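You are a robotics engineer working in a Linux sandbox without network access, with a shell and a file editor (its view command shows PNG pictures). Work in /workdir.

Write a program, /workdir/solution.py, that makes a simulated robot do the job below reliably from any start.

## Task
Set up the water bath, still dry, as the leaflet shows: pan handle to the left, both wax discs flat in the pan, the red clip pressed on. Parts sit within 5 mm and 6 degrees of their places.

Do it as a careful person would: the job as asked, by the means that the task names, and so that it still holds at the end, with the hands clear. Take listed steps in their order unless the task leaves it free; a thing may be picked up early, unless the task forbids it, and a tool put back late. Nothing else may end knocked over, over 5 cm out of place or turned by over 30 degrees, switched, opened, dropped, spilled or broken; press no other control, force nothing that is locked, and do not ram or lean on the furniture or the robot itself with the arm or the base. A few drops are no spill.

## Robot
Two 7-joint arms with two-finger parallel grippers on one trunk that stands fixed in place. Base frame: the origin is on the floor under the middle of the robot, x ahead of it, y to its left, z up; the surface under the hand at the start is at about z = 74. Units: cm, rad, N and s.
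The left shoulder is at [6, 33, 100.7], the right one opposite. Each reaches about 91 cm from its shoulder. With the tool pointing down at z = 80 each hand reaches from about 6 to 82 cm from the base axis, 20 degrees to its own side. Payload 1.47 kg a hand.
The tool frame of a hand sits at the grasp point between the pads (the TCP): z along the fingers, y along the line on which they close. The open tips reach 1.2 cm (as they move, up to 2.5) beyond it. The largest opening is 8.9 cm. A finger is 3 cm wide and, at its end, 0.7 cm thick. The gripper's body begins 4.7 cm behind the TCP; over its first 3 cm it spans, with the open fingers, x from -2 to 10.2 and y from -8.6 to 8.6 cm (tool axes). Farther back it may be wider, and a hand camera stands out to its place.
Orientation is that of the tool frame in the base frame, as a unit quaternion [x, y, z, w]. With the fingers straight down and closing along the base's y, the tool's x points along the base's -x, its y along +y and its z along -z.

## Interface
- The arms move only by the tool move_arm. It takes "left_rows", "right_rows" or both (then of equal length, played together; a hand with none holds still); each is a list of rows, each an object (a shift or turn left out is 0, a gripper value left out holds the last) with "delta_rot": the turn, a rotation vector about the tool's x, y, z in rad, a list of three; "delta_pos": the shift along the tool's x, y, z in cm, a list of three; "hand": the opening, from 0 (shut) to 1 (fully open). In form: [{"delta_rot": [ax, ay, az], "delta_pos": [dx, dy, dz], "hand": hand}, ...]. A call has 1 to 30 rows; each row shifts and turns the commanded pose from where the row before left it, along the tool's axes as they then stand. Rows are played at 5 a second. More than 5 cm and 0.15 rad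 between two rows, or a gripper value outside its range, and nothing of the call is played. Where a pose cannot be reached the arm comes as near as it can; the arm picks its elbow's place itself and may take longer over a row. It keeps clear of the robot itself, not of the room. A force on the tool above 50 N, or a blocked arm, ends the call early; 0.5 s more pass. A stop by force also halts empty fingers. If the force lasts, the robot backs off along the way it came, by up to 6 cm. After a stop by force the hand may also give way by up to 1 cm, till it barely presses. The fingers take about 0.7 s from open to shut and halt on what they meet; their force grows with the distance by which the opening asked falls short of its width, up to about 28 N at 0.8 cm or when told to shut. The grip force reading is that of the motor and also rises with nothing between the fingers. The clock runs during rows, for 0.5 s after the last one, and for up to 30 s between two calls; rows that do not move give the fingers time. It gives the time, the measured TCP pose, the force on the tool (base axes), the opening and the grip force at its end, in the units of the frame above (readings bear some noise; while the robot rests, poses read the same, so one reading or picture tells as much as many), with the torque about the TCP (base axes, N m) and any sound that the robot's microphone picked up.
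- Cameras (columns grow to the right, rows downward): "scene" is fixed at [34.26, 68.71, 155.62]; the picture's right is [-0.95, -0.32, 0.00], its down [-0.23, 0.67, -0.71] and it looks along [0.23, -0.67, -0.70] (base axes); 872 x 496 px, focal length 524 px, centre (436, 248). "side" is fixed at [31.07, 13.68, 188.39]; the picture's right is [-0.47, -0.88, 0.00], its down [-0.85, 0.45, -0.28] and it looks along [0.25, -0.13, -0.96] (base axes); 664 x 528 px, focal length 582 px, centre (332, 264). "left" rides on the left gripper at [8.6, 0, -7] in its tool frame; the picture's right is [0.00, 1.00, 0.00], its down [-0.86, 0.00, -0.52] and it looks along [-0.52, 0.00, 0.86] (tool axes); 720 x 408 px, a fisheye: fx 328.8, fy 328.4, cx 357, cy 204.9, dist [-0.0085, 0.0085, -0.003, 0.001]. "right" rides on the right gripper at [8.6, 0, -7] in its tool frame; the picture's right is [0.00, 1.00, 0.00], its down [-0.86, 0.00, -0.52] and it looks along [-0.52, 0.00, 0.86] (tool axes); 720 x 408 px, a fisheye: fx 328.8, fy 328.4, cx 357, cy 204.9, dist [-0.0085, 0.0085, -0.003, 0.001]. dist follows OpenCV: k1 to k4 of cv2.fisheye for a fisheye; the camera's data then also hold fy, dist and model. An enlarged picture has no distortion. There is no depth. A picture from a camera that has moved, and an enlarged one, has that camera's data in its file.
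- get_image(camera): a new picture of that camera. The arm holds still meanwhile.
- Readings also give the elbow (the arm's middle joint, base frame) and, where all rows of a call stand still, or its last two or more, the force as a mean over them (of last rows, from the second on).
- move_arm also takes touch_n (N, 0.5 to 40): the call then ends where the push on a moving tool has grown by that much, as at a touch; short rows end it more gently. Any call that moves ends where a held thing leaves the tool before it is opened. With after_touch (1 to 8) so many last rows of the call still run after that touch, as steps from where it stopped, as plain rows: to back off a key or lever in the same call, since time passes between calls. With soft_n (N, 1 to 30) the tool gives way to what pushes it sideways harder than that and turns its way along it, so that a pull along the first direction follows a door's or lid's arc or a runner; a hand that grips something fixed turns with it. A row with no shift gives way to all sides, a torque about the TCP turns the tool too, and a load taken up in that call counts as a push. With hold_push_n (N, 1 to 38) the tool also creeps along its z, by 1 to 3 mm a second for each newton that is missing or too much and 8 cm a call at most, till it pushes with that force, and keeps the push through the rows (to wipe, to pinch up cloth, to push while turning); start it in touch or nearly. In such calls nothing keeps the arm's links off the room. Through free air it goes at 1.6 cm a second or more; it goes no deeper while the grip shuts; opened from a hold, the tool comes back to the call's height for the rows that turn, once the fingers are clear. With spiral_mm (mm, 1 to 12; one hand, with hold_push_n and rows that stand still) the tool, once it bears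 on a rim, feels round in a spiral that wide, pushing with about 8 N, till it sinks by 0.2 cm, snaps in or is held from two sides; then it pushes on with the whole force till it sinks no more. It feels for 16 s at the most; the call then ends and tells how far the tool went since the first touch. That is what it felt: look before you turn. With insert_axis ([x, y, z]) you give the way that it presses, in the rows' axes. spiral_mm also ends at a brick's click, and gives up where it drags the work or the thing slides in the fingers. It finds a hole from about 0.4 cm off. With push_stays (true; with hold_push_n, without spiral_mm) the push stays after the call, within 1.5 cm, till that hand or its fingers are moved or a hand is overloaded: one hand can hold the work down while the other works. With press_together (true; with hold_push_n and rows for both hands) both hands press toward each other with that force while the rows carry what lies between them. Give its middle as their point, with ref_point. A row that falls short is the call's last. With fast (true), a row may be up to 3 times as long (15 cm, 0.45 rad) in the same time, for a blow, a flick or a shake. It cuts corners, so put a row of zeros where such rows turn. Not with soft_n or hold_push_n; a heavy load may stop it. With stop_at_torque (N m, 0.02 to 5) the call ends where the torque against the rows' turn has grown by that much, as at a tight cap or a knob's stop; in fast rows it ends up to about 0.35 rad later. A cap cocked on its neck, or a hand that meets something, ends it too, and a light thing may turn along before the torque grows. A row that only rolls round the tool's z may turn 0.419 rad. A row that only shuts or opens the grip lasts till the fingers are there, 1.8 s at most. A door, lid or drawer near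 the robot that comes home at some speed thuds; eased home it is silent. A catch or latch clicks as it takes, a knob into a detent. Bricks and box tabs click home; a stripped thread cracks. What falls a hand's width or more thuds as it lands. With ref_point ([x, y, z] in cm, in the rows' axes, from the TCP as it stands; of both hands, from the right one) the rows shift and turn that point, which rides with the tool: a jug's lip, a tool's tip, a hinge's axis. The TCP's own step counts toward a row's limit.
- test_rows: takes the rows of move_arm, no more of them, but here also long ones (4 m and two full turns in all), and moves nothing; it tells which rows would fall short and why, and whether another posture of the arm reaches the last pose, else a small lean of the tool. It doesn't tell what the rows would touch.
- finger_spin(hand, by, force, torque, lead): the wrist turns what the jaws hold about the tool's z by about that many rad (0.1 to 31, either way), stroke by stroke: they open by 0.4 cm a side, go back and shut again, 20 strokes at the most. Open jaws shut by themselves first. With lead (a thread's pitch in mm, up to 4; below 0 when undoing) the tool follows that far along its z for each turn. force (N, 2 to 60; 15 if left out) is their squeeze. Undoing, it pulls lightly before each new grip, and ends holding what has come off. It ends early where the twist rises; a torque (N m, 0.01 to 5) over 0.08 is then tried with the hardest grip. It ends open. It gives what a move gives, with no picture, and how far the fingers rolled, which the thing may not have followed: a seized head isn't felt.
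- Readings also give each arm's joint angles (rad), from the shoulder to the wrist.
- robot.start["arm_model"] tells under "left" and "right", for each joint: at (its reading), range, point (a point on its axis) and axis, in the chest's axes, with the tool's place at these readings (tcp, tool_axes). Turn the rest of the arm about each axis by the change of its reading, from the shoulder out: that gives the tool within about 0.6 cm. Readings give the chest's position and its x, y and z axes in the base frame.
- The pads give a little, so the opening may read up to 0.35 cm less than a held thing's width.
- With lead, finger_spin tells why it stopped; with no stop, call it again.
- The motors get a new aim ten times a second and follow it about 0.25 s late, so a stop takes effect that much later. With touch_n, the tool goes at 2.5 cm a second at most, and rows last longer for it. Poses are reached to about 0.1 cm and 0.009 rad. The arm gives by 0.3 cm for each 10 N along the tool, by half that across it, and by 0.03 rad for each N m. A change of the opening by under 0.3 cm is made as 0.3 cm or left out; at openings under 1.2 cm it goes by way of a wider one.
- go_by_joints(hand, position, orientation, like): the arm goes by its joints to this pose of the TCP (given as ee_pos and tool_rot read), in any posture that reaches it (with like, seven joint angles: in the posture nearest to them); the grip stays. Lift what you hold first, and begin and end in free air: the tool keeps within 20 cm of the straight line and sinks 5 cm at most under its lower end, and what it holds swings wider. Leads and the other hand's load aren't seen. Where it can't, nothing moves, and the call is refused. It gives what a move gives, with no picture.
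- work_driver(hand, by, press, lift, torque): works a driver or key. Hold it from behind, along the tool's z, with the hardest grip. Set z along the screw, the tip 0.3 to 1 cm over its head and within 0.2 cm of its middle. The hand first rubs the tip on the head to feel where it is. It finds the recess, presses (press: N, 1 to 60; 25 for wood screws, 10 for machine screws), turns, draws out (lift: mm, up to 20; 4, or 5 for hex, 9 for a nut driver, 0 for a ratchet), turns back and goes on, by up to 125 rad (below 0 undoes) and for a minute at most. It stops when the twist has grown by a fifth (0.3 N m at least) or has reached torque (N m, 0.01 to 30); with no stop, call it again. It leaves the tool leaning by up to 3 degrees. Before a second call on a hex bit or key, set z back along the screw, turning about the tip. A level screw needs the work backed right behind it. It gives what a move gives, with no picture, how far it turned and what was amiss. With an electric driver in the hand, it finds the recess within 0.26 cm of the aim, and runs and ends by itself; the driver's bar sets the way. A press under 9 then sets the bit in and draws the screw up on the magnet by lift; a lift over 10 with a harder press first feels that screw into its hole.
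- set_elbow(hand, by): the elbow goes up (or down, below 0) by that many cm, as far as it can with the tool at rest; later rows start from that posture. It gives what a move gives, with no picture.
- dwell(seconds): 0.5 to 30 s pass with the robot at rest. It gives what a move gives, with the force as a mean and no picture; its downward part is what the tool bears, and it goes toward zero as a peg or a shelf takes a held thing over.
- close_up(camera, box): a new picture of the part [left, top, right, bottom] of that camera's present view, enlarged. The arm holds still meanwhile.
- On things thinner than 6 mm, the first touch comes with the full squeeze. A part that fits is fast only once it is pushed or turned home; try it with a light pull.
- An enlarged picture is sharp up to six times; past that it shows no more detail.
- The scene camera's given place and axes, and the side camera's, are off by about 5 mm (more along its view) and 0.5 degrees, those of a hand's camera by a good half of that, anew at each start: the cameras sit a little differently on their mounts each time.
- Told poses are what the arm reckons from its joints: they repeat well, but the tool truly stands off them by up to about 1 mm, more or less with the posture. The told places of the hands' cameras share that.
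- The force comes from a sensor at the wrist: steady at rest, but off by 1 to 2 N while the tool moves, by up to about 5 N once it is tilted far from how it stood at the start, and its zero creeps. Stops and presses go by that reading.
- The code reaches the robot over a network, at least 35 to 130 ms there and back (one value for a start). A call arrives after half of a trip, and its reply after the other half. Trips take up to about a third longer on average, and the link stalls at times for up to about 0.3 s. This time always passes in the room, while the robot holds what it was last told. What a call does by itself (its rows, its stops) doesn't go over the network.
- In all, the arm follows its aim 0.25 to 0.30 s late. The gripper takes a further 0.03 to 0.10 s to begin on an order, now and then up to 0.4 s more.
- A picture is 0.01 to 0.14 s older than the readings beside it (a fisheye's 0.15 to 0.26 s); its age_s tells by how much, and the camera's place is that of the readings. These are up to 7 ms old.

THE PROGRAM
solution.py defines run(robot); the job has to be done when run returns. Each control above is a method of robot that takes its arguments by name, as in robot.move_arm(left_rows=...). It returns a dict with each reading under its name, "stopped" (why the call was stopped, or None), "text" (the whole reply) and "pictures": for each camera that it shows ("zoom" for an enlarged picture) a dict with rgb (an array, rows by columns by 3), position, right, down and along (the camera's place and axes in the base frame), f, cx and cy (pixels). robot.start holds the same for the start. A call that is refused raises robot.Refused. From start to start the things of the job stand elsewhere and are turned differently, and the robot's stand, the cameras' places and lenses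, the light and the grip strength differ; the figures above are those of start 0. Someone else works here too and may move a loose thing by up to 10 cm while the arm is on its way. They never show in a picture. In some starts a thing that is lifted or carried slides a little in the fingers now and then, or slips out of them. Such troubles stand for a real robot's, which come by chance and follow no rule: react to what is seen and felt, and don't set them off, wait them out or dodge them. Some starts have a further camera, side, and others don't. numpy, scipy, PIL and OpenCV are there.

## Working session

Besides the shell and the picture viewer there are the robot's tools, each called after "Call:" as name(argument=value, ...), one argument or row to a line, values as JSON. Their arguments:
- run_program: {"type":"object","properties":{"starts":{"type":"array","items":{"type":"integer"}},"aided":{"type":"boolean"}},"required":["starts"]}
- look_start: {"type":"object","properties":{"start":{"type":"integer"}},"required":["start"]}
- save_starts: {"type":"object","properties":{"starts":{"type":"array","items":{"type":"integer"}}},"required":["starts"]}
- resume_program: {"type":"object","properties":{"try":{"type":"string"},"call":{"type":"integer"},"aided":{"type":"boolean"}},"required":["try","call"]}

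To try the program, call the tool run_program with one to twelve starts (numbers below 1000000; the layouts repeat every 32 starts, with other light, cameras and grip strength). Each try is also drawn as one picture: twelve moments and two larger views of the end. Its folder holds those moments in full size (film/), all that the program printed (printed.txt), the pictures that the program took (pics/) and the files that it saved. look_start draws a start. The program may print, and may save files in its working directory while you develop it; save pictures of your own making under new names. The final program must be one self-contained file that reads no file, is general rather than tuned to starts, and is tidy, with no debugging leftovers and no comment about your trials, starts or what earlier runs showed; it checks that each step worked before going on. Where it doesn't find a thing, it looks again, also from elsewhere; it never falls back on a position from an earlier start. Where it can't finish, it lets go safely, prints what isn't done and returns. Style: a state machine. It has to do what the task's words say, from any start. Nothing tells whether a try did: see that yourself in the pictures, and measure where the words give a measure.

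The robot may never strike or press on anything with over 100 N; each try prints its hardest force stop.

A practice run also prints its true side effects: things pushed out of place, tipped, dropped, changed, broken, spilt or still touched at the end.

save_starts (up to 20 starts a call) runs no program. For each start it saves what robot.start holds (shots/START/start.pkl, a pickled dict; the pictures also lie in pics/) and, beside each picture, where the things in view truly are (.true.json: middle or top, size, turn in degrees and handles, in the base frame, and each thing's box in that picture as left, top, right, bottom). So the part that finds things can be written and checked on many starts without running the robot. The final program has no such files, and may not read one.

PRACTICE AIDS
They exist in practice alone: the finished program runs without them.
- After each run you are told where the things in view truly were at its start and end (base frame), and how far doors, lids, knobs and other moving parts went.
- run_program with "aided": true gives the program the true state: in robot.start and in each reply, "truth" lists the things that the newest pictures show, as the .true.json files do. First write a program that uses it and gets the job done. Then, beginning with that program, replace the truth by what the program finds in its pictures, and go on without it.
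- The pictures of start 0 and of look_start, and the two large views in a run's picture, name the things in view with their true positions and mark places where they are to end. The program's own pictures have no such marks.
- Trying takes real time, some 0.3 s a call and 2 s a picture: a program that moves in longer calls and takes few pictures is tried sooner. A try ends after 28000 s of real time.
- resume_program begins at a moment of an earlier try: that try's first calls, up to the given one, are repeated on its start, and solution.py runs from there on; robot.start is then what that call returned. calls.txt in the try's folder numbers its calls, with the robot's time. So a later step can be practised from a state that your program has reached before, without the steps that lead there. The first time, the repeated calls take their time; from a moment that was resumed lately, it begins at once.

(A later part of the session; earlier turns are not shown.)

```bash
cd /workdir && cat src/60_parts.py src/30_edges.py
```

```text
# ---------------------------------------------------------------------------------------------
# The parts, their grasps and their places
# ---------------------------------------------------------------------------------------------

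@dataclass(eq=False)
class Grasp:
    """The TCP's pose in a part's frame, the width between the pads, how poor a hold it is, and
    whether it serves to seat the part or only to move it about."""
    tool: np.ndarray
    width: float
    cost: float = 0.0
    seats: bool = True


def pinches(point, across, down, width, bite, leans, spins=(0,), cost=0.0, slide=1.0, seats=True):
    """Grasps that close along `across` on a point, with the pads' lowest corner `bite` past it.
    They lean about the closing line, slide towards that corner, and spin about the part's z."""
    grasps = []
    for spin, lean, y in itertools.product(spins, leans, (across, -across)):
        z = turn(lean * DEG * across) @ down
        x = np.cross(y, z)
        dip = x @ down
        aside = np.clip(3 * dip, -slide, slide)
        depth = (bite - (PAD_CORNER - abs(aside)) * abs(dip)) / (z @ down)
        tool = pose(point - aside * x + (depth - finger_reach(width)) * z, np.column_stack([x, y, z]))
        grasps.append(Grasp(pose(R=turn(spin * EZ)) @ tool, width, cost + abs(lean) / 50, seats))
    return grasps


def touches(point, leans):
    """Poses of the shut fingertips, with their face or their lowest corner just over a point."""
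    grasps = []
    for yaw, lean in itertools.product(yaws(12), leans):
        R = tool_down(yaw, lean * DEG)
        tip = (-np.sign(lean) * (PAD_CORNER - 0.1), 0, finger_reach(0))
        grasps.append(Grasp(pose(point + 0.5 * EZ - R @ tip, R), 0, abs(lean) / 10))
    return grasps


def either_way(*angles):
    """Zero, and each angle with either sign."""
    return [0] + [sign * angle for angle in angles for sign in both(1)]


def either_side(point, across, down, width, bite, leans, cost=1.0, slide=0.0):
    """Grasps that only move a thing about, and their mirror images in y where those differ."""
    return [grasp for mirror in ((1, 1, 1), (1, -1, 1))[:1 + bool(down[1])]
            for grasp in pinches(np.multiply(point, mirror), across, unit(down) * mirror, width, bite, leans,
                                 cost=cost, slide=slide, seats=False)]


POT_GRASPS = pinches((6.94, 0, 4.8), EX, -EZ, 0.44, 1.5, either_way(15, 30), yaws(24), slide=0)
TRIVET_GRASPS = (pinches((0.6, 0, 1.0), EY, -EZ, 7.58, 0.75, either_way(8, 16, 30), yaws(3), slide=0)
                 + pinches((2.92, 0, 1.0), EX, -EZ, 1.73, 0.75, either_way(10), cost=0.5, slide=0,
                           spins=[(gap + off) * DEG for gap in (60, 180, 300) for off in either_way(10, 20)])
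                 + pinches((5.6, 0, 1.0), EY, -EZ, 0.54, 0.75, either_way(15, 30, 45), yaws(3), 1.5, slide=0))
COLLAR_GRASPS = (pinches((0, 6.4, 2.72), EY, -EZ, 1.56, 1.4, either_way(8, 16), yaws(2), slide=0)
                 + pinches((5.85, 0, 0.9), EX, -EZ, 3.49, 0.65, either_way(8, 16), yaws(24), 3.0, slide=0))
KNOB_GRASPS = pinches((0, 6.9, 2.72), EX, -EZ, 1.56, 1.1, either_way(10, 20, 30, 45), yaws(2), slide=0)
PAN_GRASPS = (pinches((4.13, 0, 7.2), unit(EX - 0.078 * EZ), unit(-EZ - 0.078 * EX), 0.6, 1.4,
                      either_way(15, 30, 45), yaws(24)[2:-1], slide=0)
              + pinches((-7.8, 0, 7.8), EY, -EZ, 1.74, 1.3, either_way(15, 30, 45), cost=1.5, slide=0)
              + either_side((-7.8, 0, 7.82), EZ, EY, 1.37, 1.2, either_way(15, 30))
              + either_side((TAB_X, 1.0, 10.1), EX, (0, 1, -0.45), 0.3, 0, either_way(10)))
DISC_GRASPS = (pinches((0, 0, 1.1), EX, -EZ, 5.18, 0.7, either_way(4, 8), yaws(8, np.pi), slide=0)
               + pinches((0, 0, 1.1), EX, -EZ, 5.18, 0.8, either_way(16, 30, 45)[1:], yaws(8, np.pi), seats=False)
               + pinches((0, 0, 0.8), EZ, -EX, 1.6, 0.5, [0], yaws(12), 1.0, seats=False))
CLIP_GRASPS = (pinches((SLOT_X, 0, 1.5), EY, -EZ, 2.36, 0.9, either_way(10, 20, 30, 45, 60))
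               + pinches((0, 0, 1.6), EX, -EZ, 3.28, 0.9, either_way(10, 20, 30, 45, 60), cost=1.5)
               + pinches((SLOT_X, 0, 1.5), EY, -EZ, 2.36, 0.2, either_way(30), cost=2.0, slide=0, seats=False)
               + [grasp for point, across, down, width in (
                   ((0.45, 0, 1.2), EY, (1, 0, -1), 2.36), ((0.45, 0, 1.0), EY, (1, 0, 1), 2.36),
                   ((0, 0, 1.2), EX, (0, 1, -1), 3.28))
                  for grasp in either_side(point, across, down, width, 0, [0])]
               + [grasp for point, across, down, width in (
                   ((0, 0, 1.6), EX, EY, 3.28), ((SLOT_X, 0, 1.1), EZ, EY, 2.2),
                   ((0, 0, 1.2), EX, EZ, 3.28), ((SLOT_X, 0, 1.1), EY, EZ, 2.36),
                   ((0.6, 0, 1.1), EY, EX, 2.36), ((0.6, 0, 1.1), EZ, EX, 2.2))
                  for grasp in either_side(point, across, down, width, 0.65, either_way(15, 30, 45, 60), slide=0.7)
                  + either_side(point, across, down, width, -0.1, [0], 2.0)]
               + [grasp for point, across, down, width in (
                   ((-1.45, 0, 1.6), EY, -EZ, 1.6), ((-1.45, 0, 1.6), EY, EZ, 1.6), ((-0.9, 0, 1.6), EY, EX, 1.6),
                   ((-1.45, 0, 1.6), EZ, EY, 1.2), ((-0.9, 0, 1.6), EZ, EX, 1.2),
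                   ((SLOT_X, 0, 0.6), EX, EZ, 1.38), ((SLOT_X, 0, -0.7), EX, EY, 1.38))
                  for grasp in either_side(point, across, down, width, 0.1, [0], 2.5)])
DIAL_GRASPS = pinches((0, 0, 0.6), EY, -EX, 3.78, 1.3, (0, -15, -25, -35, -45, -55), yaws(24), slide=0.6)
THERMOMETER_GRASPS = ([grasp for grasp in DIAL_GRASPS if grasp.tool[2, 0] < 1e-6]
                      + [grasp for z, bite, cost in ((-3.0, 1.1, 1.5), (-3.0, 0.6, 2.0), (-5.5, 0.6, 2.5))
                         for grasp in pinches((0, 0, z), EY, -EX, 0.34, bite, either_way(20, 45),
                                              yaws(24), cost, 0, seats=False)]
                      + pinches((0, 0, 0.5), EZ, -EX, 1.4, -0.65, [0], yaws(24), 3.0, seats=False))
CLIP_TOUCHES = touches((SLOT_X, 0, CLIP_TOP), either_way(12, 24))
DISC_TOUCHES = touches((0, 0, 1.6), either_way(12, 24))
LOOSE_TOUCHES = touches(np.zeros(3), either_way(15, 30, 45, 60))

ANY_SPIN = yaws(24)
ASKEW = 3.0, 1.5, 20 * DEG
CLOSE_BLUR = (0.4, 0.25, 0.15, 0.08, 0.05, 0.03)


@dataclass(eq=False)
class Part:
    """A thing of the job.  Its seat lies at `offset` from its `base`, and `spins` are the turns
    about its axis that leave it as it is.  A part that `follows` is fitted to its base.

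    On its way down it is clear of the rest `hover` above its seat, has `play` to the sides, which
    the camera may misjudge by `doubt`, and can no longer miss from `guided` above its seat.  It is
    let go at one of the heights `falls`, and is in its seat within a `leeway` of distance, height
    and tilt.  If it has tumbled, it may be righted by way of `halfway`.
    At first it may be on one of its `stands`; `misses` are poses at which it was sought in vain."""
    name: str
    looks: Looks
    grasps: list = ()
    spins: tuple = (0.0,)
    base: "Part" = None
    offset: tuple = (0, 0, 0)
    follows: bool = False
    hover: float = 0.0
    play: tuple = (0.15, 0.15)
    doubt: tuple = (0.15, 0.15)
    guided: float = 1.0
    falls: tuple = (0.0,)
    leeway: tuple = (1.8, 0.6, 4 * DEG)
    halfway: tuple = ()
    stands: list = ()
    misses: list = field(default_factory=list)
    pose: np.ndarray = None
    placed: bool = False
    searches: int = 0
    picks: int = 0
    adjustments: int = 0

    @property
    def shape(self):
        return self.looks.shape

    def outline(self, scale):
        """Its corners in the base frame, spread about its middle by a factor."""
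        return apply(self.pose, self.shape.centre + scale * (self.shape.outline - self.shape.centre))

    @property
    def top(self):
        """The point over its middle that is as high as the part."""
        return np.append(apply(self.pose, self.shape.centre)[:2], self.outline(1)[:, 2].max())

    @property
    def foot(self):
        return self.top - np.ptp(self.outline(1)[:, 2]) * EZ

    def alike(self, T):
        """The poses that cannot be told from T."""
        return [T @ pose(R=turn(spin * EZ)) for spin in self.spins]

    def nearest_alike(self, T, other):
        return min(self.alike(T), key=lambda same: separation(same, other)[1])

    def errors(self, place):
        """By what level distance and by what angle the part misses a place."""
        points = [np.zeros(3)] + [self.shape.centre] * (len(self.spins) == 1)
        distance = np.linalg.norm((apply(self.pose, points) - apply(place, points))[:, :2], axis=1).max()
        if self.spins is ANY_SPIN:
            return distance, angle_between(self.pose[:3, 2], place[:3, 2])
        return distance, separation(self.pose, self.nearest_alike(place, self.pose))[1]

    def rests_on(self, other):
        """Whether it is in its place and borne by the other part, if only by way of more parts."""
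        return self.placed and self.base is not None and (self.base is other or self.base.rests_on(other))

    def fit(self, starts, views, others, hold=None):
        """The best fit to some views, searching narrowly and widely from each of some poses.
        The first is the likeliest, and a spin that does not show stays as it is there."""
        def worth(fit):
            distance, angle = separation(fit.pose, starts[0])
            return fit.score * fit.count ** 0.25 * (1 - 0.03 * distance - 0.3 * angle)

        fits = [fit_shape(self.shape, start, views, others, CLOSE_BLUR[widest:], hold)
                for start in starts for widest in (3, 2, 0)]
        if self.spins is ANY_SPIN:
            R = starts[0][:3, :3]
            for fit in fits:
                fit.pose = pose(fit.pose[:3, 3], turn_onto(R[:, 2], fit.pose[:3, 2]) @ R)
        return max(fits, key=worth)

    def settled(self, fit, views, others):
        """A fit, set level if the views bear that out as well."""
        if tilt(fit.pose) < 12 * DEG:
            level = self.fit([levelled(fit.pose, self.shape.centre)], views, others, LEVEL)
            if level.score > fit.score - 0.04 or self.base is None:
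                return level
        return fit


class Scene:
    """What is known to stand where.  The parts are in the leaflet's order."""

    def __init__(self):
        self.warmer = Part("warmer", WARMER_LOOKS, placed=True)
        self.pot = Part("pot", POT_LOOKS, POT_GRASPS, yaws(2), self.warmer, (0, 0, PLATE_TOP), hover=2.0)
        self.trivet = Part("trivet", TRIVET_LOOKS, TRIVET_GRASPS, yaws(3), self.pot, (0, 0, 0.47),
                           hover=7.3, falls=(0, 0.3, 0.6, 1.2))
        self.collar = Part("collar", COLLAR_LOOKS, COLLAR_GRASPS, yaws(2), self.pot, (0, 0, 5.33),
                           hover=2.5, guided=0.55)
        self.pan = Part("pan", PAN_LOOKS, PAN_GRASPS, (0,), self.collar, (0, 0, -3.3), hover=6.2,
                        play=(0.25, 0.25), doubt=(0.25, 0.25))
        self.discs = [Part(f"{name} wax disc", DISC_LOOKS, DISC_GRASPS, ANY_SPIN, self.pan, (0, 0, z),
                           hover=3.0, falls=np.array([7.7, 8.2]) - z, leeway=(1.8, 0.8, 20 * DEG))
                      for name, z in (("lower", 0.35), ("upper", 1.95))]
        self.clip = Part("clip", CLIP_LOOKS, CLIP_GRASPS, (0,), self.pan, (TAB_X - SLOT_X, 0, 8.65),
                         follows=True, hover=3.2, play=(0.025, 0.15), doubt=(0.1, 0.15), guided=1.1,
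                         leeway=(0.5, 0.6, 9 * DEG), halfway=CLIP_ON_END, stands=ON_PEG)
        self.thermometer = Part("thermometer", THERMOMETER_LOOKS, THERMOMETER_GRASPS, ANY_SPIN, self.clip,
                                (EYE_X, 0, CLIP_TOP + 1.0), follows=True, hover=8.0, play=(0.12, 0.12),
                                doubt=(0.12, 0.12), guided=4.0, leeway=(0.9, 0.6, 9 * DEG), stands=IN_BLOCK)
        self.parts = [self.pot, self.trivet, self.collar, self.pan, *self.discs, self.clip, self.thermometer]
        self.covers = {self.pot: self.collar, self.trivet: self.collar, self.discs[0]: self.discs[1],
                       self.clip: self.thermometer}
        self.leaflet = None

    @property
    def board_level(self):
        return 0.0 if self.warmer.pose is None else self.warmer.pose[2, 3]

    @property
    def table_level(self):
        return self.board_level - BOARD_THICKNESS

    def ground(self):
        return [(shape, self.warmer.pose) for shape in (BOARD, TABLE) if self.warmer.pose is not None]

    def fixtures(self):
        if self.warmer.pose is None:
            return []
        return [(shape, self.warmer.pose) for shape in (BLOCK, PEG)] + [self.leaflet] * bool(self.leaflet)

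    def things(self, without=None):
        """All that stands on the ground, as (shape, pose) pairs."""
        return self.fixtures() + [(part.shape, part.pose) for part in [self.warmer] + self.parts
                                  if part is not without and part.pose is not None]

    def let_fall(self, part):
        """Take a part that has left the fingers to lie on whatever was under it."""
        under = self.things(part) + self.ground()
        while part.pose[2, 3] > self.table_level and clearance(part.shape, part.pose, under, 1) > 0.5:
            part.pose = shifted(part.pose, -0.5 * EZ)

    def follow_collar(self):
        """The collar's skirt sits in the pot, so the bath has gone wherever the collar has."""
        slack = (self.collar.pose - self.pot.pose)[:3, 3] - self.collar.offset
        if abs(slack[2]) < 0.6 and tilt(self.collar.pose) < 2 * DEG:
            shift = unit(slack * [1, 1, 0]) * max(np.linalg.norm(slack[:2]) - COLLAR_PLAY, 0)
            for part in self.parts:
                if part.placed and part is not self.collar:
                    part.pose = shifted(part.pose, shift)

    def neighbours(self, part):
        """The loose parts that lie close to one."""
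        return [other for other in self.parts if not (other is part or other.placed or other.pose is None)
                and clearance(part.shape, part.pose, [(other.shape, other.pose)], 2.5) < 2.5]

    def before(self, part):
        return self.parts[:self.parts.index(part)]

    def after(self, part):
        return self.parts[self.parts.index(part) + 1:]

    def things_at_turn(self, part):
        """What will stand around when all parts before this one are in their places.  A pan that
        is yet to come is given room for its handle."""
        pan_to_come = self.pan in self.before(part) and not self.pan.placed
        return (self.fixtures() + [(HANDLE_ROOM, self.seat(self.pan))] * pan_to_come
                + [(p.shape, p.pose if p.placed else self.seat(p)) for p in [self.warmer] + self.before(part)]
                + [(p.shape, p.pose) for p in self.after(part) if p.pose is not None])

    def in_turn(self, part):
        return all(earlier.placed for earlier in self.before(part))

    def in_sight(self):
        """The parts of the bath that no other covers."""
        return [part for part in self.parts if part.placed and not (part in self.covers and self.covers[part].placed)]

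    def seat(self, part, share=0.5):
        """Where a part belongs.  Unless it follows its base, it is turned like the warmer, and
        centred a `share` of the way from its base to that."""
        base = part.base.pose if part.base.placed else self.seat(part.base)
        if not part.follows:
            base = shifted(self.warmer.pose, (base - self.warmer.pose)[:3, 3] * [1 - share, 1 - share, 1])
        return base @ pose(part.offset)

    def way_to_seat(self, part, share=0.5):
        """The level shift that would bring a part to its seat."""
        return (self.seat(part, share) - part.pose)[:3, 3] * [1, 1, 0]

    def seated(self, part):
        """Whether a part lies in its seat, if perhaps a little shifted or turned.  One that carries
        others may also be askew, as it has to be put right where it is."""
        seat = self.seat(part)
        distance, angle = part.errors(seat)
        carries = not part.follows and any(other.rests_on(part) for other in self.parts)
        most_distance, most_height, most_tilt = ASKEW if carries else part.leeway
        return (distance < most_distance and angle < 25 * DEG
                and abs(part.pose[2, 3] - seat[2, 3]) < most_height and tilt(part.pose) < most_tilt)

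    def within(self, part, most_distance, most_angle):
        """Whether a part is well lined up with both its base and the warmer."""
        return np.all(np.less([part.errors(self.seat(part, share)) for share in (0, 1)], (most_distance, most_angle)))

# ---------------------------------------------------------------------------------------------
# Fitting shapes to pictures
# ---------------------------------------------------------------------------------------------

class View:
    """An undistorted picture, the pose of its camera and what is known to stand in its way."""

    def __init__(self, picture, camera, covers=()):
        self.f, self.centre = picture["f"], np.array([picture["cx"], picture["cy"]]) - 0.5
        self.camera, self.covers = camera, list(covers)
        self.rgb = picture["rgb"]
        self.size = np.array(self.rgb.shape[1::-1])
        self.smooth = cv2.GaussianBlur(self.rgb.astype(np.float32), (0, 0), 0.8)

    @property
    def eye(self):
        return self.camera[:3, 3]

    def project(self, points):
        """Pixels and depths of points of the base frame."""
        local = (points - self.eye) @ self.camera[:3, :3]
        depth = np.maximum(local[..., 2], 1e-3)
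        return self.centre + self.f * local[..., :2] / depth[..., None], depth

    def holds(self, pixels, border=3):
        return np.all((pixels > border) & (pixels < self.size - 1 - border), axis=-1)

    def sees(self, points, others=()):
        """Which points lie in the picture with nothing in front of them."""
        seen = self.holds(self.project(points)[0])
        seen[seen] = in_sight(points[seen], self.eye, self.covers + list(others))
        return seen


def in_sight(points, eye, things):
    """Which points none of the things hides from an eye."""
    seen = np.ones(len(points), bool)
    for shape, T in things:
        back = inverse(T)
        seen[seen] = ~shape.blocks(apply(back, points[seen]), apply(back, eye), 0.05)
    return seen


def sample(image, pixels):
    pixels = pixels.astype(np.float32)
    return cv2.remap(image, pixels[..., 0], pixels[..., 1], cv2.INTER_LINEAR,
                     borderMode=cv2.BORDER_REPLICATE)


def facing_edges(shape, eye):
    """Indices of the edge samples of a shape that show from a point of its own frame."""
    edges = shape.edges
    sight = unit(eye - edges[:, :3])
    front_a = np.sum(sight * edges[:, 6:9], axis=1) > 0
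    front_b = np.sum(sight * edges[:, 9:12], axis=1) > 0
    end_on = np.abs(np.sum(sight * edges[:, 3:6], axis=1)) > 0.97
    index = np.flatnonzero(((front_a != front_b) | (front_a & (edges[:, 12] > 0))) & ~end_on)
    return index[~shape.blocks(edges[index, :3], eye, -0.02)]


def visible_edges(shape, T, view, others=()):
    """Indices of the edge samples of a shape at pose T that show in a view."""
    index = facing_edges(shape, apply(inverse(T), view.eye))
    return index[view.sees(apply(T, shape.edges[index, :3]), others)]


def project_edges(edges, T, view):
    """Points, pixels, the edges' normals in the picture, and depths."""
    points = apply(T, edges[:, :3])
    pixels, depth = view.project(points)
    ahead = view.project(points + 0.01 * edges[:, 3:6] @ T[:3, :3].T)[0]
    along = unit(ahead - pixels)
    return points, pixels, along[:, ::-1] * [-1, 1], depth


def find_steps(view, pixels, normals, reach):
    """Steps of colour along each normal: their offsets in pixels and weights from 0 to 1."""
    offsets = np.arange(-reach - 2, reach + 3)
    along = normals[:, ::-1] * [1, -1]
    line = pixels[:, None] + offsets[None, :, None] * normals[:, None]
    profile = sum(sample(view.smooth, line + k * along[:, None]) for k in (-3, -1.5, 0, 1.5, 3)) / 5
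    rise = profile[:, 2:] - profile[:, :-2]
    slope = np.linalg.norm(rise, axis=2)
    contrast = np.linalg.norm(rise[:, 1:-1] / (profile[:, 2:-2] + 25), axis=2)
    before, here, after = slope[:, :-2], slope[:, 1:-1], slope[:, 2:]
    peak = (here > before) & (here >= after)
    where = offsets[2:-2] + 0.5 * (before - after) / np.minimum(before - 2 * here + after, -1e-6)
    weight = np.where(peak, contrast ** 2 / (contrast ** 2 + 0.09 ** 2), 0)
    return np.where(peak, where, 0), weight


def pixel_rates(view, points, normals, depth, about):
    """How far each edge moves along its normal for a shift and a turn about a point."""
    flat = (view.project(points)[0] - view.centre) / view.f
    local = np.column_stack([normals, -np.sum(normals * flat, axis=1)]) * (view.f / depth)[:, None]
    rate = local @ view.camera[:3, :3].T
    return np.hstack([rate, np.cross(points - about, rate)])


def match(where, weight, shift, sigma):
    """For each sample, the miss to the steps near it and how much to trust that."""
    miss = where - shift[:, None]
    near = weight * np.exp(-0.5 * (miss / sigma[:, None]) ** 2)
    total = near.sum(axis=1)
    return (near * miss).sum(axis=1) / (total + 1e-9), total / (total + 0.15), near.max(axis=1)


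# Stiffnesses that tie a fit to its start: against shifts along x, y, z, then turns about them.
FREE = np.diag([1, 1, 1, 5, 5, 5.0])
LEVEL = np.diag([1, 1, 1, 1e8, 1e8, 5.0])
SLIDING = np.diag([1, 1, 1e6, 1e8, 1e8, 5.0])
UNTURNED = np.diag([1, 1, 1, 1e9, 1e9, 1e9])
SHIFTING = np.diag([1, 1, 1e6, 1e9, 1e9, 1e9])
IN_FINGERS = np.diag([1, 100, 1, 300, 5, 300.0])
ON_MOUNT = np.diag([10, 10, 10, 2e4, 2e4, 2e4])


@dataclass
class Fit:
    """A pose, and the share of its `count` visible edge samples that all views, and each, bear out."""
    pose: np.ndarray
    score: float = 0.0
    count: int = 0
    scores: list = field(default_factory=list)


def fit_shape(shape, start, views, others=(), blur=(0.4, 0.2, 0.1, 0.05, 0.03), hold=None):
    """Move a shape from `start` till its edges lie on those of the views.  `blur` lists the
    shrinking search widths in cm; `hold` is a 6 x 6 stiffness that ties the pose to `start`."""
    T = start
    about = apply(start, shape.centre)
    hold = FREE if hold is None else hold
    for width in blur:
        batches = []
        for view in views:
            index = visible_edges(shape, T, view, others)
            if len(index) >= 5:
                points, pixels, normals, depth = project_edges(shape.edges[index], T, view)
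                sigma = np.maximum(width * view.f / depth, 0.9)
                steps = find_steps(view, pixels, normals, int(min(3 * sigma.max() + 1, 70)))
                batches.append((pixel_rates(view, points, normals, depth, about), sigma, *steps))
        if not batches:
            return Fit(T)
        moved = T @ inverse(start)
        gone = np.concatenate([apply(moved, about) - about, rotvec(moved[:3, :3])])
        step = np.zeros(6)
        for _ in range(7):
            normal, right = hold.astype(float), -hold @ (gone + step)
            for rates, sigma, where, weight in batches:
                miss, trust, _ = match(where, weight, rates @ step, sigma)
                weighted = rates.T * (0.25 * trust / sigma ** 2)
                normal, right = normal + weighted @ rates, right + weighted @ miss
            step = step + 1.4 * np.linalg.solve(normal, right)
        T = nudged(T, step, about)
    return rate_shape(shape, T, views, others)


def rate_shape(shape, T, views, others=(), width=0.04):
    """The share of a shape's visible edges that the views bear out."""
    fit, total = Fit(T), 0.0
    for view in views:
        index = visible_edges(shape, T, view, others)
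        if len(index) < 5:
            fit.scores.append(np.nan)
            continue
        _, pixels, normals, depth = project_edges(shape.edges[index], T, view)
        sigma = np.maximum(width * view.f / depth, 1.0)
        steps = find_steps(view, pixels, normals, int(min(3 * sigma.max() + 1, 70)))
        support = match(*steps, np.zeros(len(index)), sigma)[2]
        fit.scores.append(support.mean())
        fit.count += len(index)
        total += support.sum()
    fit.score = total / max(fit.count, 1)
    return fit
```

```bash
cd /workdir && cat src/40_search.py; cat dev/b.py; ls runs | tail -15; cat runs/075*/dev.txt | head -80
```

```text
# ---------------------------------------------------------------------------------------------
# Searching for things
# ---------------------------------------------------------------------------------------------

DOUBTFUL_WORTH, LEAST_WORTH, SURE_WORTH = 0.35, 0.46, 0.56

# The maps of evidence: one for each direction of an edge, then one for each colour.
DIRECTIONS = 6
TEAL, RED, MAROON, GREY, NOT_GREY = DIRECTIONS + np.arange(5)


def ramp(value, zero, one):
    return np.clip((value - zero) / (one - zero), 0, 1)


def colour_shares(image):
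    """How much each pixel is of each colour."""
    r, g, b = np.moveaxis(image + 2, -1, 0)
    grey = ramp(np.minimum(np.minimum(r, g), b) / np.maximum(np.maximum(r, g), b), 0.6, 0.78)
    return [ramp(np.minimum(g, b) / r, 1.2, 1.55), ramp(g / r, 0.62, 0.52),
            ramp(g / r, 0.86, 0.76) * ramp(b / g - g / r, 0.05, 0.14), grey, 1 - grey]


def edge_shares(image):
    """How strong an edge each pixel has, for each direction."""
    dx, dy = (cv2.Sobel(image, cv2.CV_32F, *order) / (4 * (image + 25)) for order in ((1, 0), (0, 1)))
    plain, skew = np.sum(dx * dx - dy * dy, axis=2), np.sum(2 * dx * dy, axis=2)
    power, normal = np.hypot(plain, skew), np.arctan2(skew, plain) / 2
    strength = power / (power + 0.2 ** 2)
    off = [np.abs(wrap(normal - k * np.pi / DIRECTIONS, np.pi)) for k in range(DIRECTIONS)]
    return [cv2.dilate(strength * ramp(angle, 32 * DEG, 17 * DEG), np.ones((3, 3))) for angle in off]


class Evidence:
    """Edges and colours that several views agree on, as maps of level slices through a box."""

    CELL, SLICE = 0.25, 0.4

    def __init__(self, views, low, high):
        self.low, self.size = np.array(low), (np.subtract(high, low)[:2] / self.CELL).astype(int)
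        self.sheets = [self._sheet(view, np.array(high)) for view in views]
        self.slices = {}

    def _scale(self, eye, z):
        return (eye[2] - self.low[2]) / max(eye[2] - z, 0.4 * (eye[2] - self.low[2]))

    def _sheet(self, view, high):
        """A view's maps on the floor of the box; higher slices are these, scaled about the eye."""
        foot, corners = view.eye[:2], np.array([self.low[:2], high[:2]])
        corners = np.vstack([corners, foot + (corners - foot) * self._scale(view.eye, high[2])])
        first = np.maximum(corners.min(axis=0), foot - 60)
        size = ((np.minimum(corners.max(axis=0), foot + 60) - first).clip(1) + 1).astype(int)

        def floor(per_cm):
            x, y = np.meshgrid(*[first[k] + (np.arange(size[k] * per_cm) + 0.5) / per_cm for k in (0, 1)])
            return np.stack([x, y, np.full_like(x, self.low[2])], axis=-1)

        image = sample(view.smooth, view.project(floor(8))[0])
        seen = view.sees(floor(1).reshape(-1, 3)).reshape(size[::-1]).astype(np.float32)
        maps = edge_shares(image) + colour_shares(image) + [np.ones(image.shape[:2])]
        cells = tuple((size / self.CELL).astype(int))
        seen = cv2.resize(cv2.erode(seen, np.ones((2, 2))), cells)
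        return view.eye, first, [seen * cv2.resize(m.astype(np.float32), cells, interpolation=cv2.INTER_AREA)
                                 for m in maps]

    def slice(self, index):
        """The maps at one level, as a mean over the views that see each cell."""
        if index not in self.slices:
            total = 0
            for eye, first, maps in self.sheets:
                scale = self._scale(eye, self.low[2] + index * self.SLICE)
                origin = (eye[:2] + (self.low[:2] - eye[:2]) * scale - first) / self.CELL - 0.5
                warp = np.column_stack([scale * np.eye(2), origin])
                total = total + np.array([cv2.warpAffine(
                    m, warp, tuple(self.size), flags=cv2.INTER_LINEAR | cv2.WARP_INVERSE_MAP) for m in maps])
            self.slices[index] = total[:-1] / (total[-1] + 0.15)
        return self.slices[index]

    def _cells(self, points):
        return np.rint(points / [self.CELL, self.CELL, self.SLICE]).astype(int)

    def sweep(self, template, z):
        """A template's score at each cell of the level z."""
        points, channels, weights = template
        score, (w, h) = np.zeros(self.size[::-1], np.float32), self.size
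        cells = self._cells(points + (z - self.low[2]) * EZ)
        cells[:, :2] = np.clip(cells[:, :2], -self.size, self.size)
        for (x, y, level), channel, weight in zip(cells, channels, weights):
            part = score[max(-y, 0):h - max(y, 0), max(-x, 0):w - max(x, 0)]
            part += float(weight) * self.slice(level)[channel, max(y, 0):h + min(y, 0), max(x, 0):w + min(x, 0)]
        return score

    def score(self, template, place):
        """A template's score at one place."""
        points, channels, weights = template
        return sum(weight * self.slice(level)[channel, y, x]
                   for (x, y, level), channel, weight in zip(self._cells(points + place - self.low), channels, weights)
                   if 0 <= x < self.size[0] and 0 <= y < self.size[1])

    def place(self, row, column, z):
        return np.array([self.low[0] + column * self.CELL, self.low[1] + row * self.CELL, z])


@dataclass(eq=False)
class Looks:
    """How to search for a thing.  Its `core` is swept in each of the `stances`; where that is
    only its round part, the `spins` about its axis are tried at the best places.  `paint` lists
    (colour, points that lie behind it)."""
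    shape: Shape
    stances: list
    paint: list
    core: Shape = None
    spins: tuple = (0.0,)
    spun_paint: tuple = ()
    odd_stances: tuple = ()

    def template(self, R, whole):
        """Points about the thing's origin as it shows from above, with their maps and weights."""
        shape = self.shape if whole or self.core is None else self.core
        edges = shape.edges[facing_edges(shape, shape.centre + 500 * R[2])]
        edges = edges[np.unique(np.linspace(0, len(edges) - 1, 200 if whole else 64).astype(int))]
        along = edges[:, 3:6] @ R.T
        channels = np.rint(np.arctan2(along[:, 0], -along[:, 1]) * DIRECTIONS / np.pi) % DIRECTIONS
        points, weights = [edges[:, :3]], np.full(len(edges), 0.65 / len(edges))
        paint = list(self.paint) + list(self.spun_paint) * whole
        for colour, spots in paint:
            points.append(spots)
            channels = np.append(channels, [colour] * len(spots))
            weights = np.append(weights, [0.35 / len(paint) / len(spots)] * len(spots))
        return np.vstack(points) @ R.T, channels.astype(int), weights

    def painted(self, T, views, others):
        """The share of the thing's colour that the views bear out.  Grey steel may mirror others."""
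        share = 1.0
        for colour, spots in self.paint + list(self.spun_paint):
            spots = apply(T, spots)
            seen = np.vstack([sample(view.smooth, view.project(spots)[0][None])[0, view.sees(spots, others)]
                              for view in views])
            if len(seen) and colour != NOT_GREY:
                least = 0.35 * (colour == GREY)
                share = min(share, least + (1 - least) * colour_shares(seen)[colour - DIRECTIONS].mean())
        return share


def candidates(looks, evidence, grounds, stances):
    """Rough poses, best first, of a thing whose lowest point lies at one of the `grounds`."""
    best = np.zeros(evidence.size[::-1], np.float32)
    which, tried = np.zeros(best.shape, int), []
    core = looks.core or looks.shape
    for R in stances:
        template = looks.template(R, False)
        for ground in grounds:
            z = ground - (core.outline @ R[2]).min()
            score = evidence.sweep(template, z)
            which[score > best] = len(tried)
            np.maximum(best, score, out=best)
            tried.append((R, z))
    for _ in range(24):
        row, column = np.unravel_index(best.argmax(), best.shape)
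        R, z = tried[which[row, column]]
        place = evidence.place(row, column, z)
        spun = [R @ turn(spin * EZ) for spin in looks.spins]
        if len(spun) > 1:
            R = max(spun, key=lambda S: evidence.score(looks.template(S, True), place))
        yield pose(place, R)
        cv2.circle(best, (int(column), int(row)), int(0.5 * core.radius / evidence.CELL), 0, -1)


def overlaps(shape, T, others):
    """Whether a shape at pose T would share its room with another thing."""
    return any(separation(T, place)[0] < 0.8 for other, place in others if other is shape) \
        or clearance(shape, T, others, 0) < -0.6


def search(looks, views, areas, others, hold=None, hints=(), misses=(), least=LEAST_WORTH, sure=SURE_WORTH):
    """The best fit of a thing in some views, or None.  `areas` pairs evidence with the heights
    at which the thing may lie there, `hints` are poses to try first, and `misses` are poses to
    doubt.  A fit must be worth more than `least`, and one worth more than `sure` ends the search."""
    def rounds():
        yield hints, [(shape, T) for shape, T in others if shape is looks.shape]
        for stances, (evidence, grounds) in itertools.product((looks.stances, looks.odd_stances), areas):
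            if stances:
                possible = (T for T in candidates(looks, evidence, grounds, stances)
                            if clearance(looks.shape, T, others, 0) > -1.5)
                yield itertools.islice(possible, 4), others

    best, best_worth = None, least
    for starts, solid in rounds():
        for T in starts:
            fit = fit_shape(looks.shape, T, views, others, (0.35, 0.25, 0.15, 0.1), hold)
            worth = fit.score * np.sqrt(looks.painted(fit.pose, views, others))
            worth *= 0.88 ** sum(separation(fit.pose, miss)[0] < 1 for miss in misses)
            if worth > best_worth and fit.count > 30 and not overlaps(looks.shape, fit.pose, solid):
                best, best_worth = fit, worth
        if best_worth > sure:
            break
    return best


def yaws(count, period=2 * np.pi):
    """Angles spread evenly over a period."""
    return np.arange(count) * period / count


def leaning(degrees, count):
    """Stances of a round thing whose axis leans by so many degrees, in `count` directions."""
    return [turn(yaw * EZ) @ turn(d * DEG * EY) for d in degrees for yaw in yaws(count if d % 180 else 1)]


def spots_along(a, b, count):
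    return np.linspace(a, b, count)


def spots_round(radius, z):
    return radius * ring_points(8) + z * EZ


def round_part(shape, solids):
    return Shape(shape.solids[:solids], shape.spacing, shape.marks)


# The ways in which the clip may lie when it is not upright.
CLIP_FALLS = ([turn(a * DEG * axis) for a, axis in ((180, EX), (90, EY), (-28, EY))]
              + [turn(droop * DEG * EY) @ turn(a * DEG * EX) for droop in (0, -15) for a in both(90)])
CLIP_ON_END = [turn(90 * DEG * EY) @ turn(a * DEG * EZ) for a in (0, -28, 28)]

WARMER_LOOKS = Looks(WARMER, [np.eye(3)], [(GREY, spots_round(4, 5.6))], round_part(WARMER, 1),
                     yaws(30, np.pi / 2) - 0.75 * np.pi)
LEAFLET_LOOKS = Looks(LEAFLET, [turn(yaw * DEG * EZ) for yaw in range(-120, -59, 2)],
                      [(GREY, spots_along((-20, 0.7, 1), (20, 0.7, 1), 9)),
                       (NOT_GREY, spots_along((-20, -1, 0), (20, -1, 0), 9))]
                      + [(NOT_GREY, spots_along((x, 0, 0), (x, 3.5, 5), 3)) for x in both(22)],
                      leaflet_shape(21, 7))
POT_LOOKS = Looks(POT, leaning((0, 7), 8), [(GREY, spots_round(4.5, 5.5))], round_part(POT, 3),
                  yaws(30, np.pi), odd_stances=leaning((16, 28), 12))
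TRIVET_LOOKS = Looks(TRIVET, leaning((0, 12), 8), [(GREY, spots_round(3.2, 1.2))], round_part(TRIVET, 1),
                     yaws(30, 2 * np.pi / 3), odd_stances=leaning((25, 40, 55), 12))
COLLAR_LOOKS = Looks(COLLAR, leaning((0, 7), 8), [(GREY, spots_round(5.3, 1))], round_part(COLLAR, 2),
                     yaws(36, np.pi), odd_stances=leaning((15, 25, 35), 12))
PAN_LOOKS = Looks(PAN, leaning((0, 10), 8), [(GREY, spots_round(2.5, 7.5))], round_part(PAN, 6), yaws(72),
                  [(MAROON, spots_along((-13.5, 0, 7.9), (-6.5, 0, 7.9), 8))],
                  leaning((22, 34, 46, 58, 72), 24) + leaning((86,), 48))
DISC_LOOKS = Looks(DISC, leaning((0, 27), 8), [(TEAL, spots_round(1.9, 0.9))],
                   odd_stances=leaning((55, 88), 16))
CLIP_LOOKS = Looks(CLIP, [turn(yaw * EZ) for yaw in yaws(24)],
                   [(RED, np.array([(0.9, -0.8, 1.6), (0.9, 0.8, 1.6), (0.9, 0, 0.6), (1.3, 0, 1.8),
                                    (0, -0.4, 1.7), (0, 0.4, 1.7), (-1.4, 0, 1.7)]))],
                   odd_stances=[turn(yaw * EZ) @ R for R in CLIP_FALLS for yaw in yaws(24)])
THERMOMETER_LOOKS = Looks(THERMOMETER, leaning((90,), 90),
                          [(GREY, spots_along((0, 0, -6.8), (0, 0, -0.5), 8)), (GREY, spots_round(1, 0.6))]
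                          + [(NOT_GREY, spots_along((0, y, -7), (0, y, -2), 5)) for y in both(0.8)],
                          odd_stances=leaning((180,), 1) + leaning((66, 77), 72))

# usage: b.py "{opts}" [extra files]   |  b.py final
import sys; sys.path.insert(0,'/workdir/dev')
from tools import load
s=load()
if sys.argv[1:]!=['final']:
    s+=open('/workdir/dev/h.py').read().replace('__OPT__',sys.argv[1] if len(sys.argv)>1 else '{}')
    for f in sys.argv[2:]: s+='\n'+open(f).read()
open('/workdir/solution.py','w').write(s); compile(s,'solution.py','exec')
069_start236
069_start237
069_start238
069_start239
069_start240
069_start241
069_start242
069_start243
069_start244
070_start238
071_start238
072_start238
073_start238
074_start238
075_start238
#465 t707 w1 cpu0 REVIEW clip
  #472 inspect collar 0.71 [0.72 0.71] 317 d [ 0.07 -0.15  0.01 -0.   -0.    3.8 ] at [63.11  2.85 86.44] tilt 0.0 hd 93.6
  #479 inspect pan 0.77 [0.76 0.77] 831 d [ 0.01 -0.09  0.02  0.   -0.   -1.44] at [63.07  2.85 83.26] tilt 0.0 hd -91.3
  #485 inspect upper wax disc 0.77 [0.77 0.77] 226 d [-0.    0.04  0.2   0.    0.    0.  ] at [63.08  2.95 85.21] tilt 0.0 hd 30.0
  #491 inspect clip 0.85 [0.86 0.85] 408 d [ 0.   -0.01 -0.03 -0.    0.   -0.79] at [62.99 -0.84 91.88] tilt 0.0 hd -92.0
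#491 t740 w33 cpu5 CHOOSE clip
#491 t740 w33 cpu5 TURN collar
   #499 move_arm stop: stopped in row 14 (left hand): touch [] [-0.6  0.5  1. ]
  !! Lost('the fingers met something on their way to the collar') [(array([ 0.45,  0.4 ,  0.12,  1.52, -0.05,  1.22,  0.65]), array([56.23,  2.41, 96.52]))]
#500 t758 w51 cpu5 RECOVER collar
#501 t759 w52 cpu5 SURVEY collar
  leaf True cal [(np.True_, array([-0.15,  0.  ,  0.13, -0.01,  0.07,  0.07])), (np.True_, array([ 0.16,  0.25, -0.09,  0.11,  0.3 ,  0.43]))] []
#520 t786 w76 cpu8 REVIEW collar
  #528 inspect collar 0.72 [0.73 0.71] 320 d [ 0.02 -0.04 -0.02 -0.    0.    0.19] at [63.14  2.81 86.42] tilt 0.0 hd 93.8
  #535 inspect pan 0.79 [0.79 0.8 ] 823 d [ 0.   -0.02 -0.07 -0.    0.   -0.04] at [63.07  2.83 83.19] tilt 0.0 hd -91.3
  #541 inspect upper wax disc 0.8 [0.8 0.8] 228 d [ 0.01  0.01 -0.02 -0.    0.   -0.  ] at [63.08  2.95 85.19] tilt 0.0 hd 30.0
  #547 inspect clip 0.85 [0.85 0.85] 404 d [ 0.01 -0.01  0.02 -0.   -0.   -0.71] at [62.99 -0.86 91.85] tilt 0.0 hd -92.0
#547 t823 w108 cpu12 CHOOSE collar
#547 t823 w108 cpu12 TURN collar
   #554 move_arm stop: stopped in row 13 (left hand): touch [] [-0.8  0.5  0.7]
  !! Lost('the fingers met something on their way to the collar') [(array([0.42, 0.6 , 0.12, 1.19, 0.03, 1.5 , 0.58]), array([57.57,  2.44, 96.62]))]
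#555 t840 w124 cpu12 RECOVER collar
#556 t842 w125 cpu12 SURVEY collar
  leaf True cal [(np.True_, array([-0.15,  0.  ,  0.13, -0.01,  0.07,  0.07])), (np.True_, array([ 0.17,  0.25, -0.09,  0.1 ,  0.3 ,  0.43]))] []
#575 t867 w148 cpu15 REVIEW collar
  #582 inspect collar 0.82 [0.82 0.83] 335 d [ -0.05   0.01   0.03  -0.    -0.   -14.18] at [63.09  2.83 86.45] tilt 0.0 hd 79.6
  #589 inspect pan 0.79 [0.79 0.8 ] 825 d [ 0.01  0.01  0.03  0.   -0.    0.01] at [63.08  2.84 83.21] tilt 0.0 hd -91.3
  #596 inspect upper wax disc 0.81 [0.8  0.82] 227 d [ 0.   -0.    0.01  0.    0.   -0.  ] at [63.09  2.95 85.2 ] tilt 0.0 hd 30.0
  #603 inspect clip 0.86 [0.85 0.86] 411 d [ 0.02 -0.02 -0.04 -0.   -0.   -0.74] at [63.01 -0.86 91.82] tilt 0.0 hd -92.0
#603 t908 w189 cpu22 CHOOSE collar
#603 t908 w189 cpu22 TURN collar
  #608 glance collar 0.89 [0.89] 85 d [-0.06  0.05 -0.    0.   -0.    0.  ] at [63.03  2.88 86.45] tilt 0.0 hd 79.6
#615 t932 w218 cpu22 REVIEW collar
  #622 inspect collar 0.87 [0.88 0.86] 313 d [-0.05 -0.05 -0.02 -0.24 -0.13  0.21] at [63.02  2.75 86.42] tilt 0.0 hd 90.1
  #628 inspect pan 0.68 [0.62 0.73] 848 d [-0.11 -0.01 -0.17 -0.    0.   -0.02] at [62.96  2.83 83.04] tilt 0.0 hd -91.3
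  #634 inspect upper wax disc 0.75 [0.75 0.76] 245 d [-0.03  0.1   0.09 -0.   -0.    0.  ] at [63.05  3.05 85.29] tilt 0.0 hd 30.0
  #640 inspect clip 0.87 [0.87 0.87] 431 d [ 0.08  0.1   0.2   0.   -0.   -0.4 ] at [62.96 -0.74 91.89] tilt 0.0 hd -91.7
#640 t983 w277 cpu40 CHOOSE collar
#640 t983 w277 cpu40 CHECK thermometer
  #647 inspect thermometer 0.72 [0.69 0.75] 367 d [ 0.02 -0.    0.13 -0.77 -0.16 -0.05] at [ 53.43 -11.78  77.32] tilt 90.2 hd -168.8
#647 t1001 w291 cpu41 PLAN thermometer
  plan True 1.7 r w3.78 g5.4 c0.2 sl38 at[ 54.01 -12.56  78.71] cam91 -> r w3.78 g4.5 c0.7 sl55 at[63.31 -1.32 95.97] cam-77
#647 t1001 w291 cpu42 PICK thermometer
  #651 glance thermometer 0.79 [0.79] 172 d [ 0.02 -0.04 -0.   -0.   -0.    0.08] at [ 53.45 -11.82  77.32] tilt 90.2 hd -168.7
   #654 move_arm stop: stopped in row 7 (right hand): touch [] [ 0.1 -0.7  0.4]
  #658 measure_grip thermometer 0.87 [0.87] 158 d [ 0.06 -0.01 -0.25  0.04  0.19 -0.05] at [ 55.43 -14.93  81.92] tilt 90.0 hd -167.9
#658 t1020 w311 cpu42 CARRY thermometer
  #661 measure_grip thermometer 0.91 [0.91] 152 d [ 0.02  0.02 -0.02  0.06 -0.04 -0.09] at [ 62.93   0.09 103.21] tilt 0.1 hd 103.5
  #663 glance clip 0.83 [0.83] 173 d [ 0.05 -0.06  0.   -0.    0.   -0.  ] at [63.01 -0.8  91.89] tilt 0.0 hd -91.7
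#664 t1031 w326 cpu43 ALIGN thermometer
  #671 watch thermometer 0.74 [0.78 0.69] 295 d [-0.09  0.03  0.02 -0.05 -0.08 -0.  ] [array([ 63.,  19., 108.]), array([ 54.,  16., 120.])]
  #671 watch clip 0.71 [0.74 0.68] 421 d [-0.12  0.04 -0.04  0.    0.   -0.41] 
#674 t1056 w360 cpu44 PLACE thermometer
   #677 move_arm stop: stopped in row 6 (right hand): touch [] [-0.1  1.3  1. ]
#680 t1074 w396 cpu44 CHECK thermometer
  #687 inspect thermometer 0.9 [0.93 0.88] 210 d [-0.1  -0.06  0.01 -0.11 -0.13 -0.  ] at [62.81  0.03 95.06] tilt 0.0 hd -47.2
  err [ 0.04 -0.12  0.01] [0.12 0.  ]
#687 t1089 w408 cpu45 CHOOSE thermometer
#687 t1089 w408 cpu45 REVIEW thermometer
  #694 inspect collar 0.82 [0.8  0.83] 323 d [ 0.08 -0.04  0.02 -0.    0.   -0.09] at [63.1   2.71 86.44] tilt 0.0 hd 90.0
  #701 inspect pan 0.8 [0.81 0.79] 787 d [ 0.    0.01  0.13  0.    0.   -1.74] at [62.96  2.84 83.17] tilt 0.0 hd -93.1
  #707 inspect upper wax disc 0.8 [0.76 0.85] 237 d [-0.06 -0.11 -0.06  0.    0.   -0.  ] at [62.99  2.94 85.23] tilt 0.0 hd 30.0
  #714 inspect thermometer 0.9 [0.92 0.88] 209 d [-0.    0.02  0.04 -0.   -0.   -0.  ] at [62.81  0.02 95.06] tilt 0.0 hd -93.1
#714 t1132 w447 cpu50 CHOOSE thermometer
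#714 t1132 w447 cpu50 FINISH thermometer
  * FINAL pot:0.01/0.2 tri:0.13/0.4 col:0.22/0.0 pan:0.16/3.0 low:0.20/0.0 upp:0.07/0.0 cli:0.00/0.0 the:0.02/0.0
end #717 t1140 w452
```

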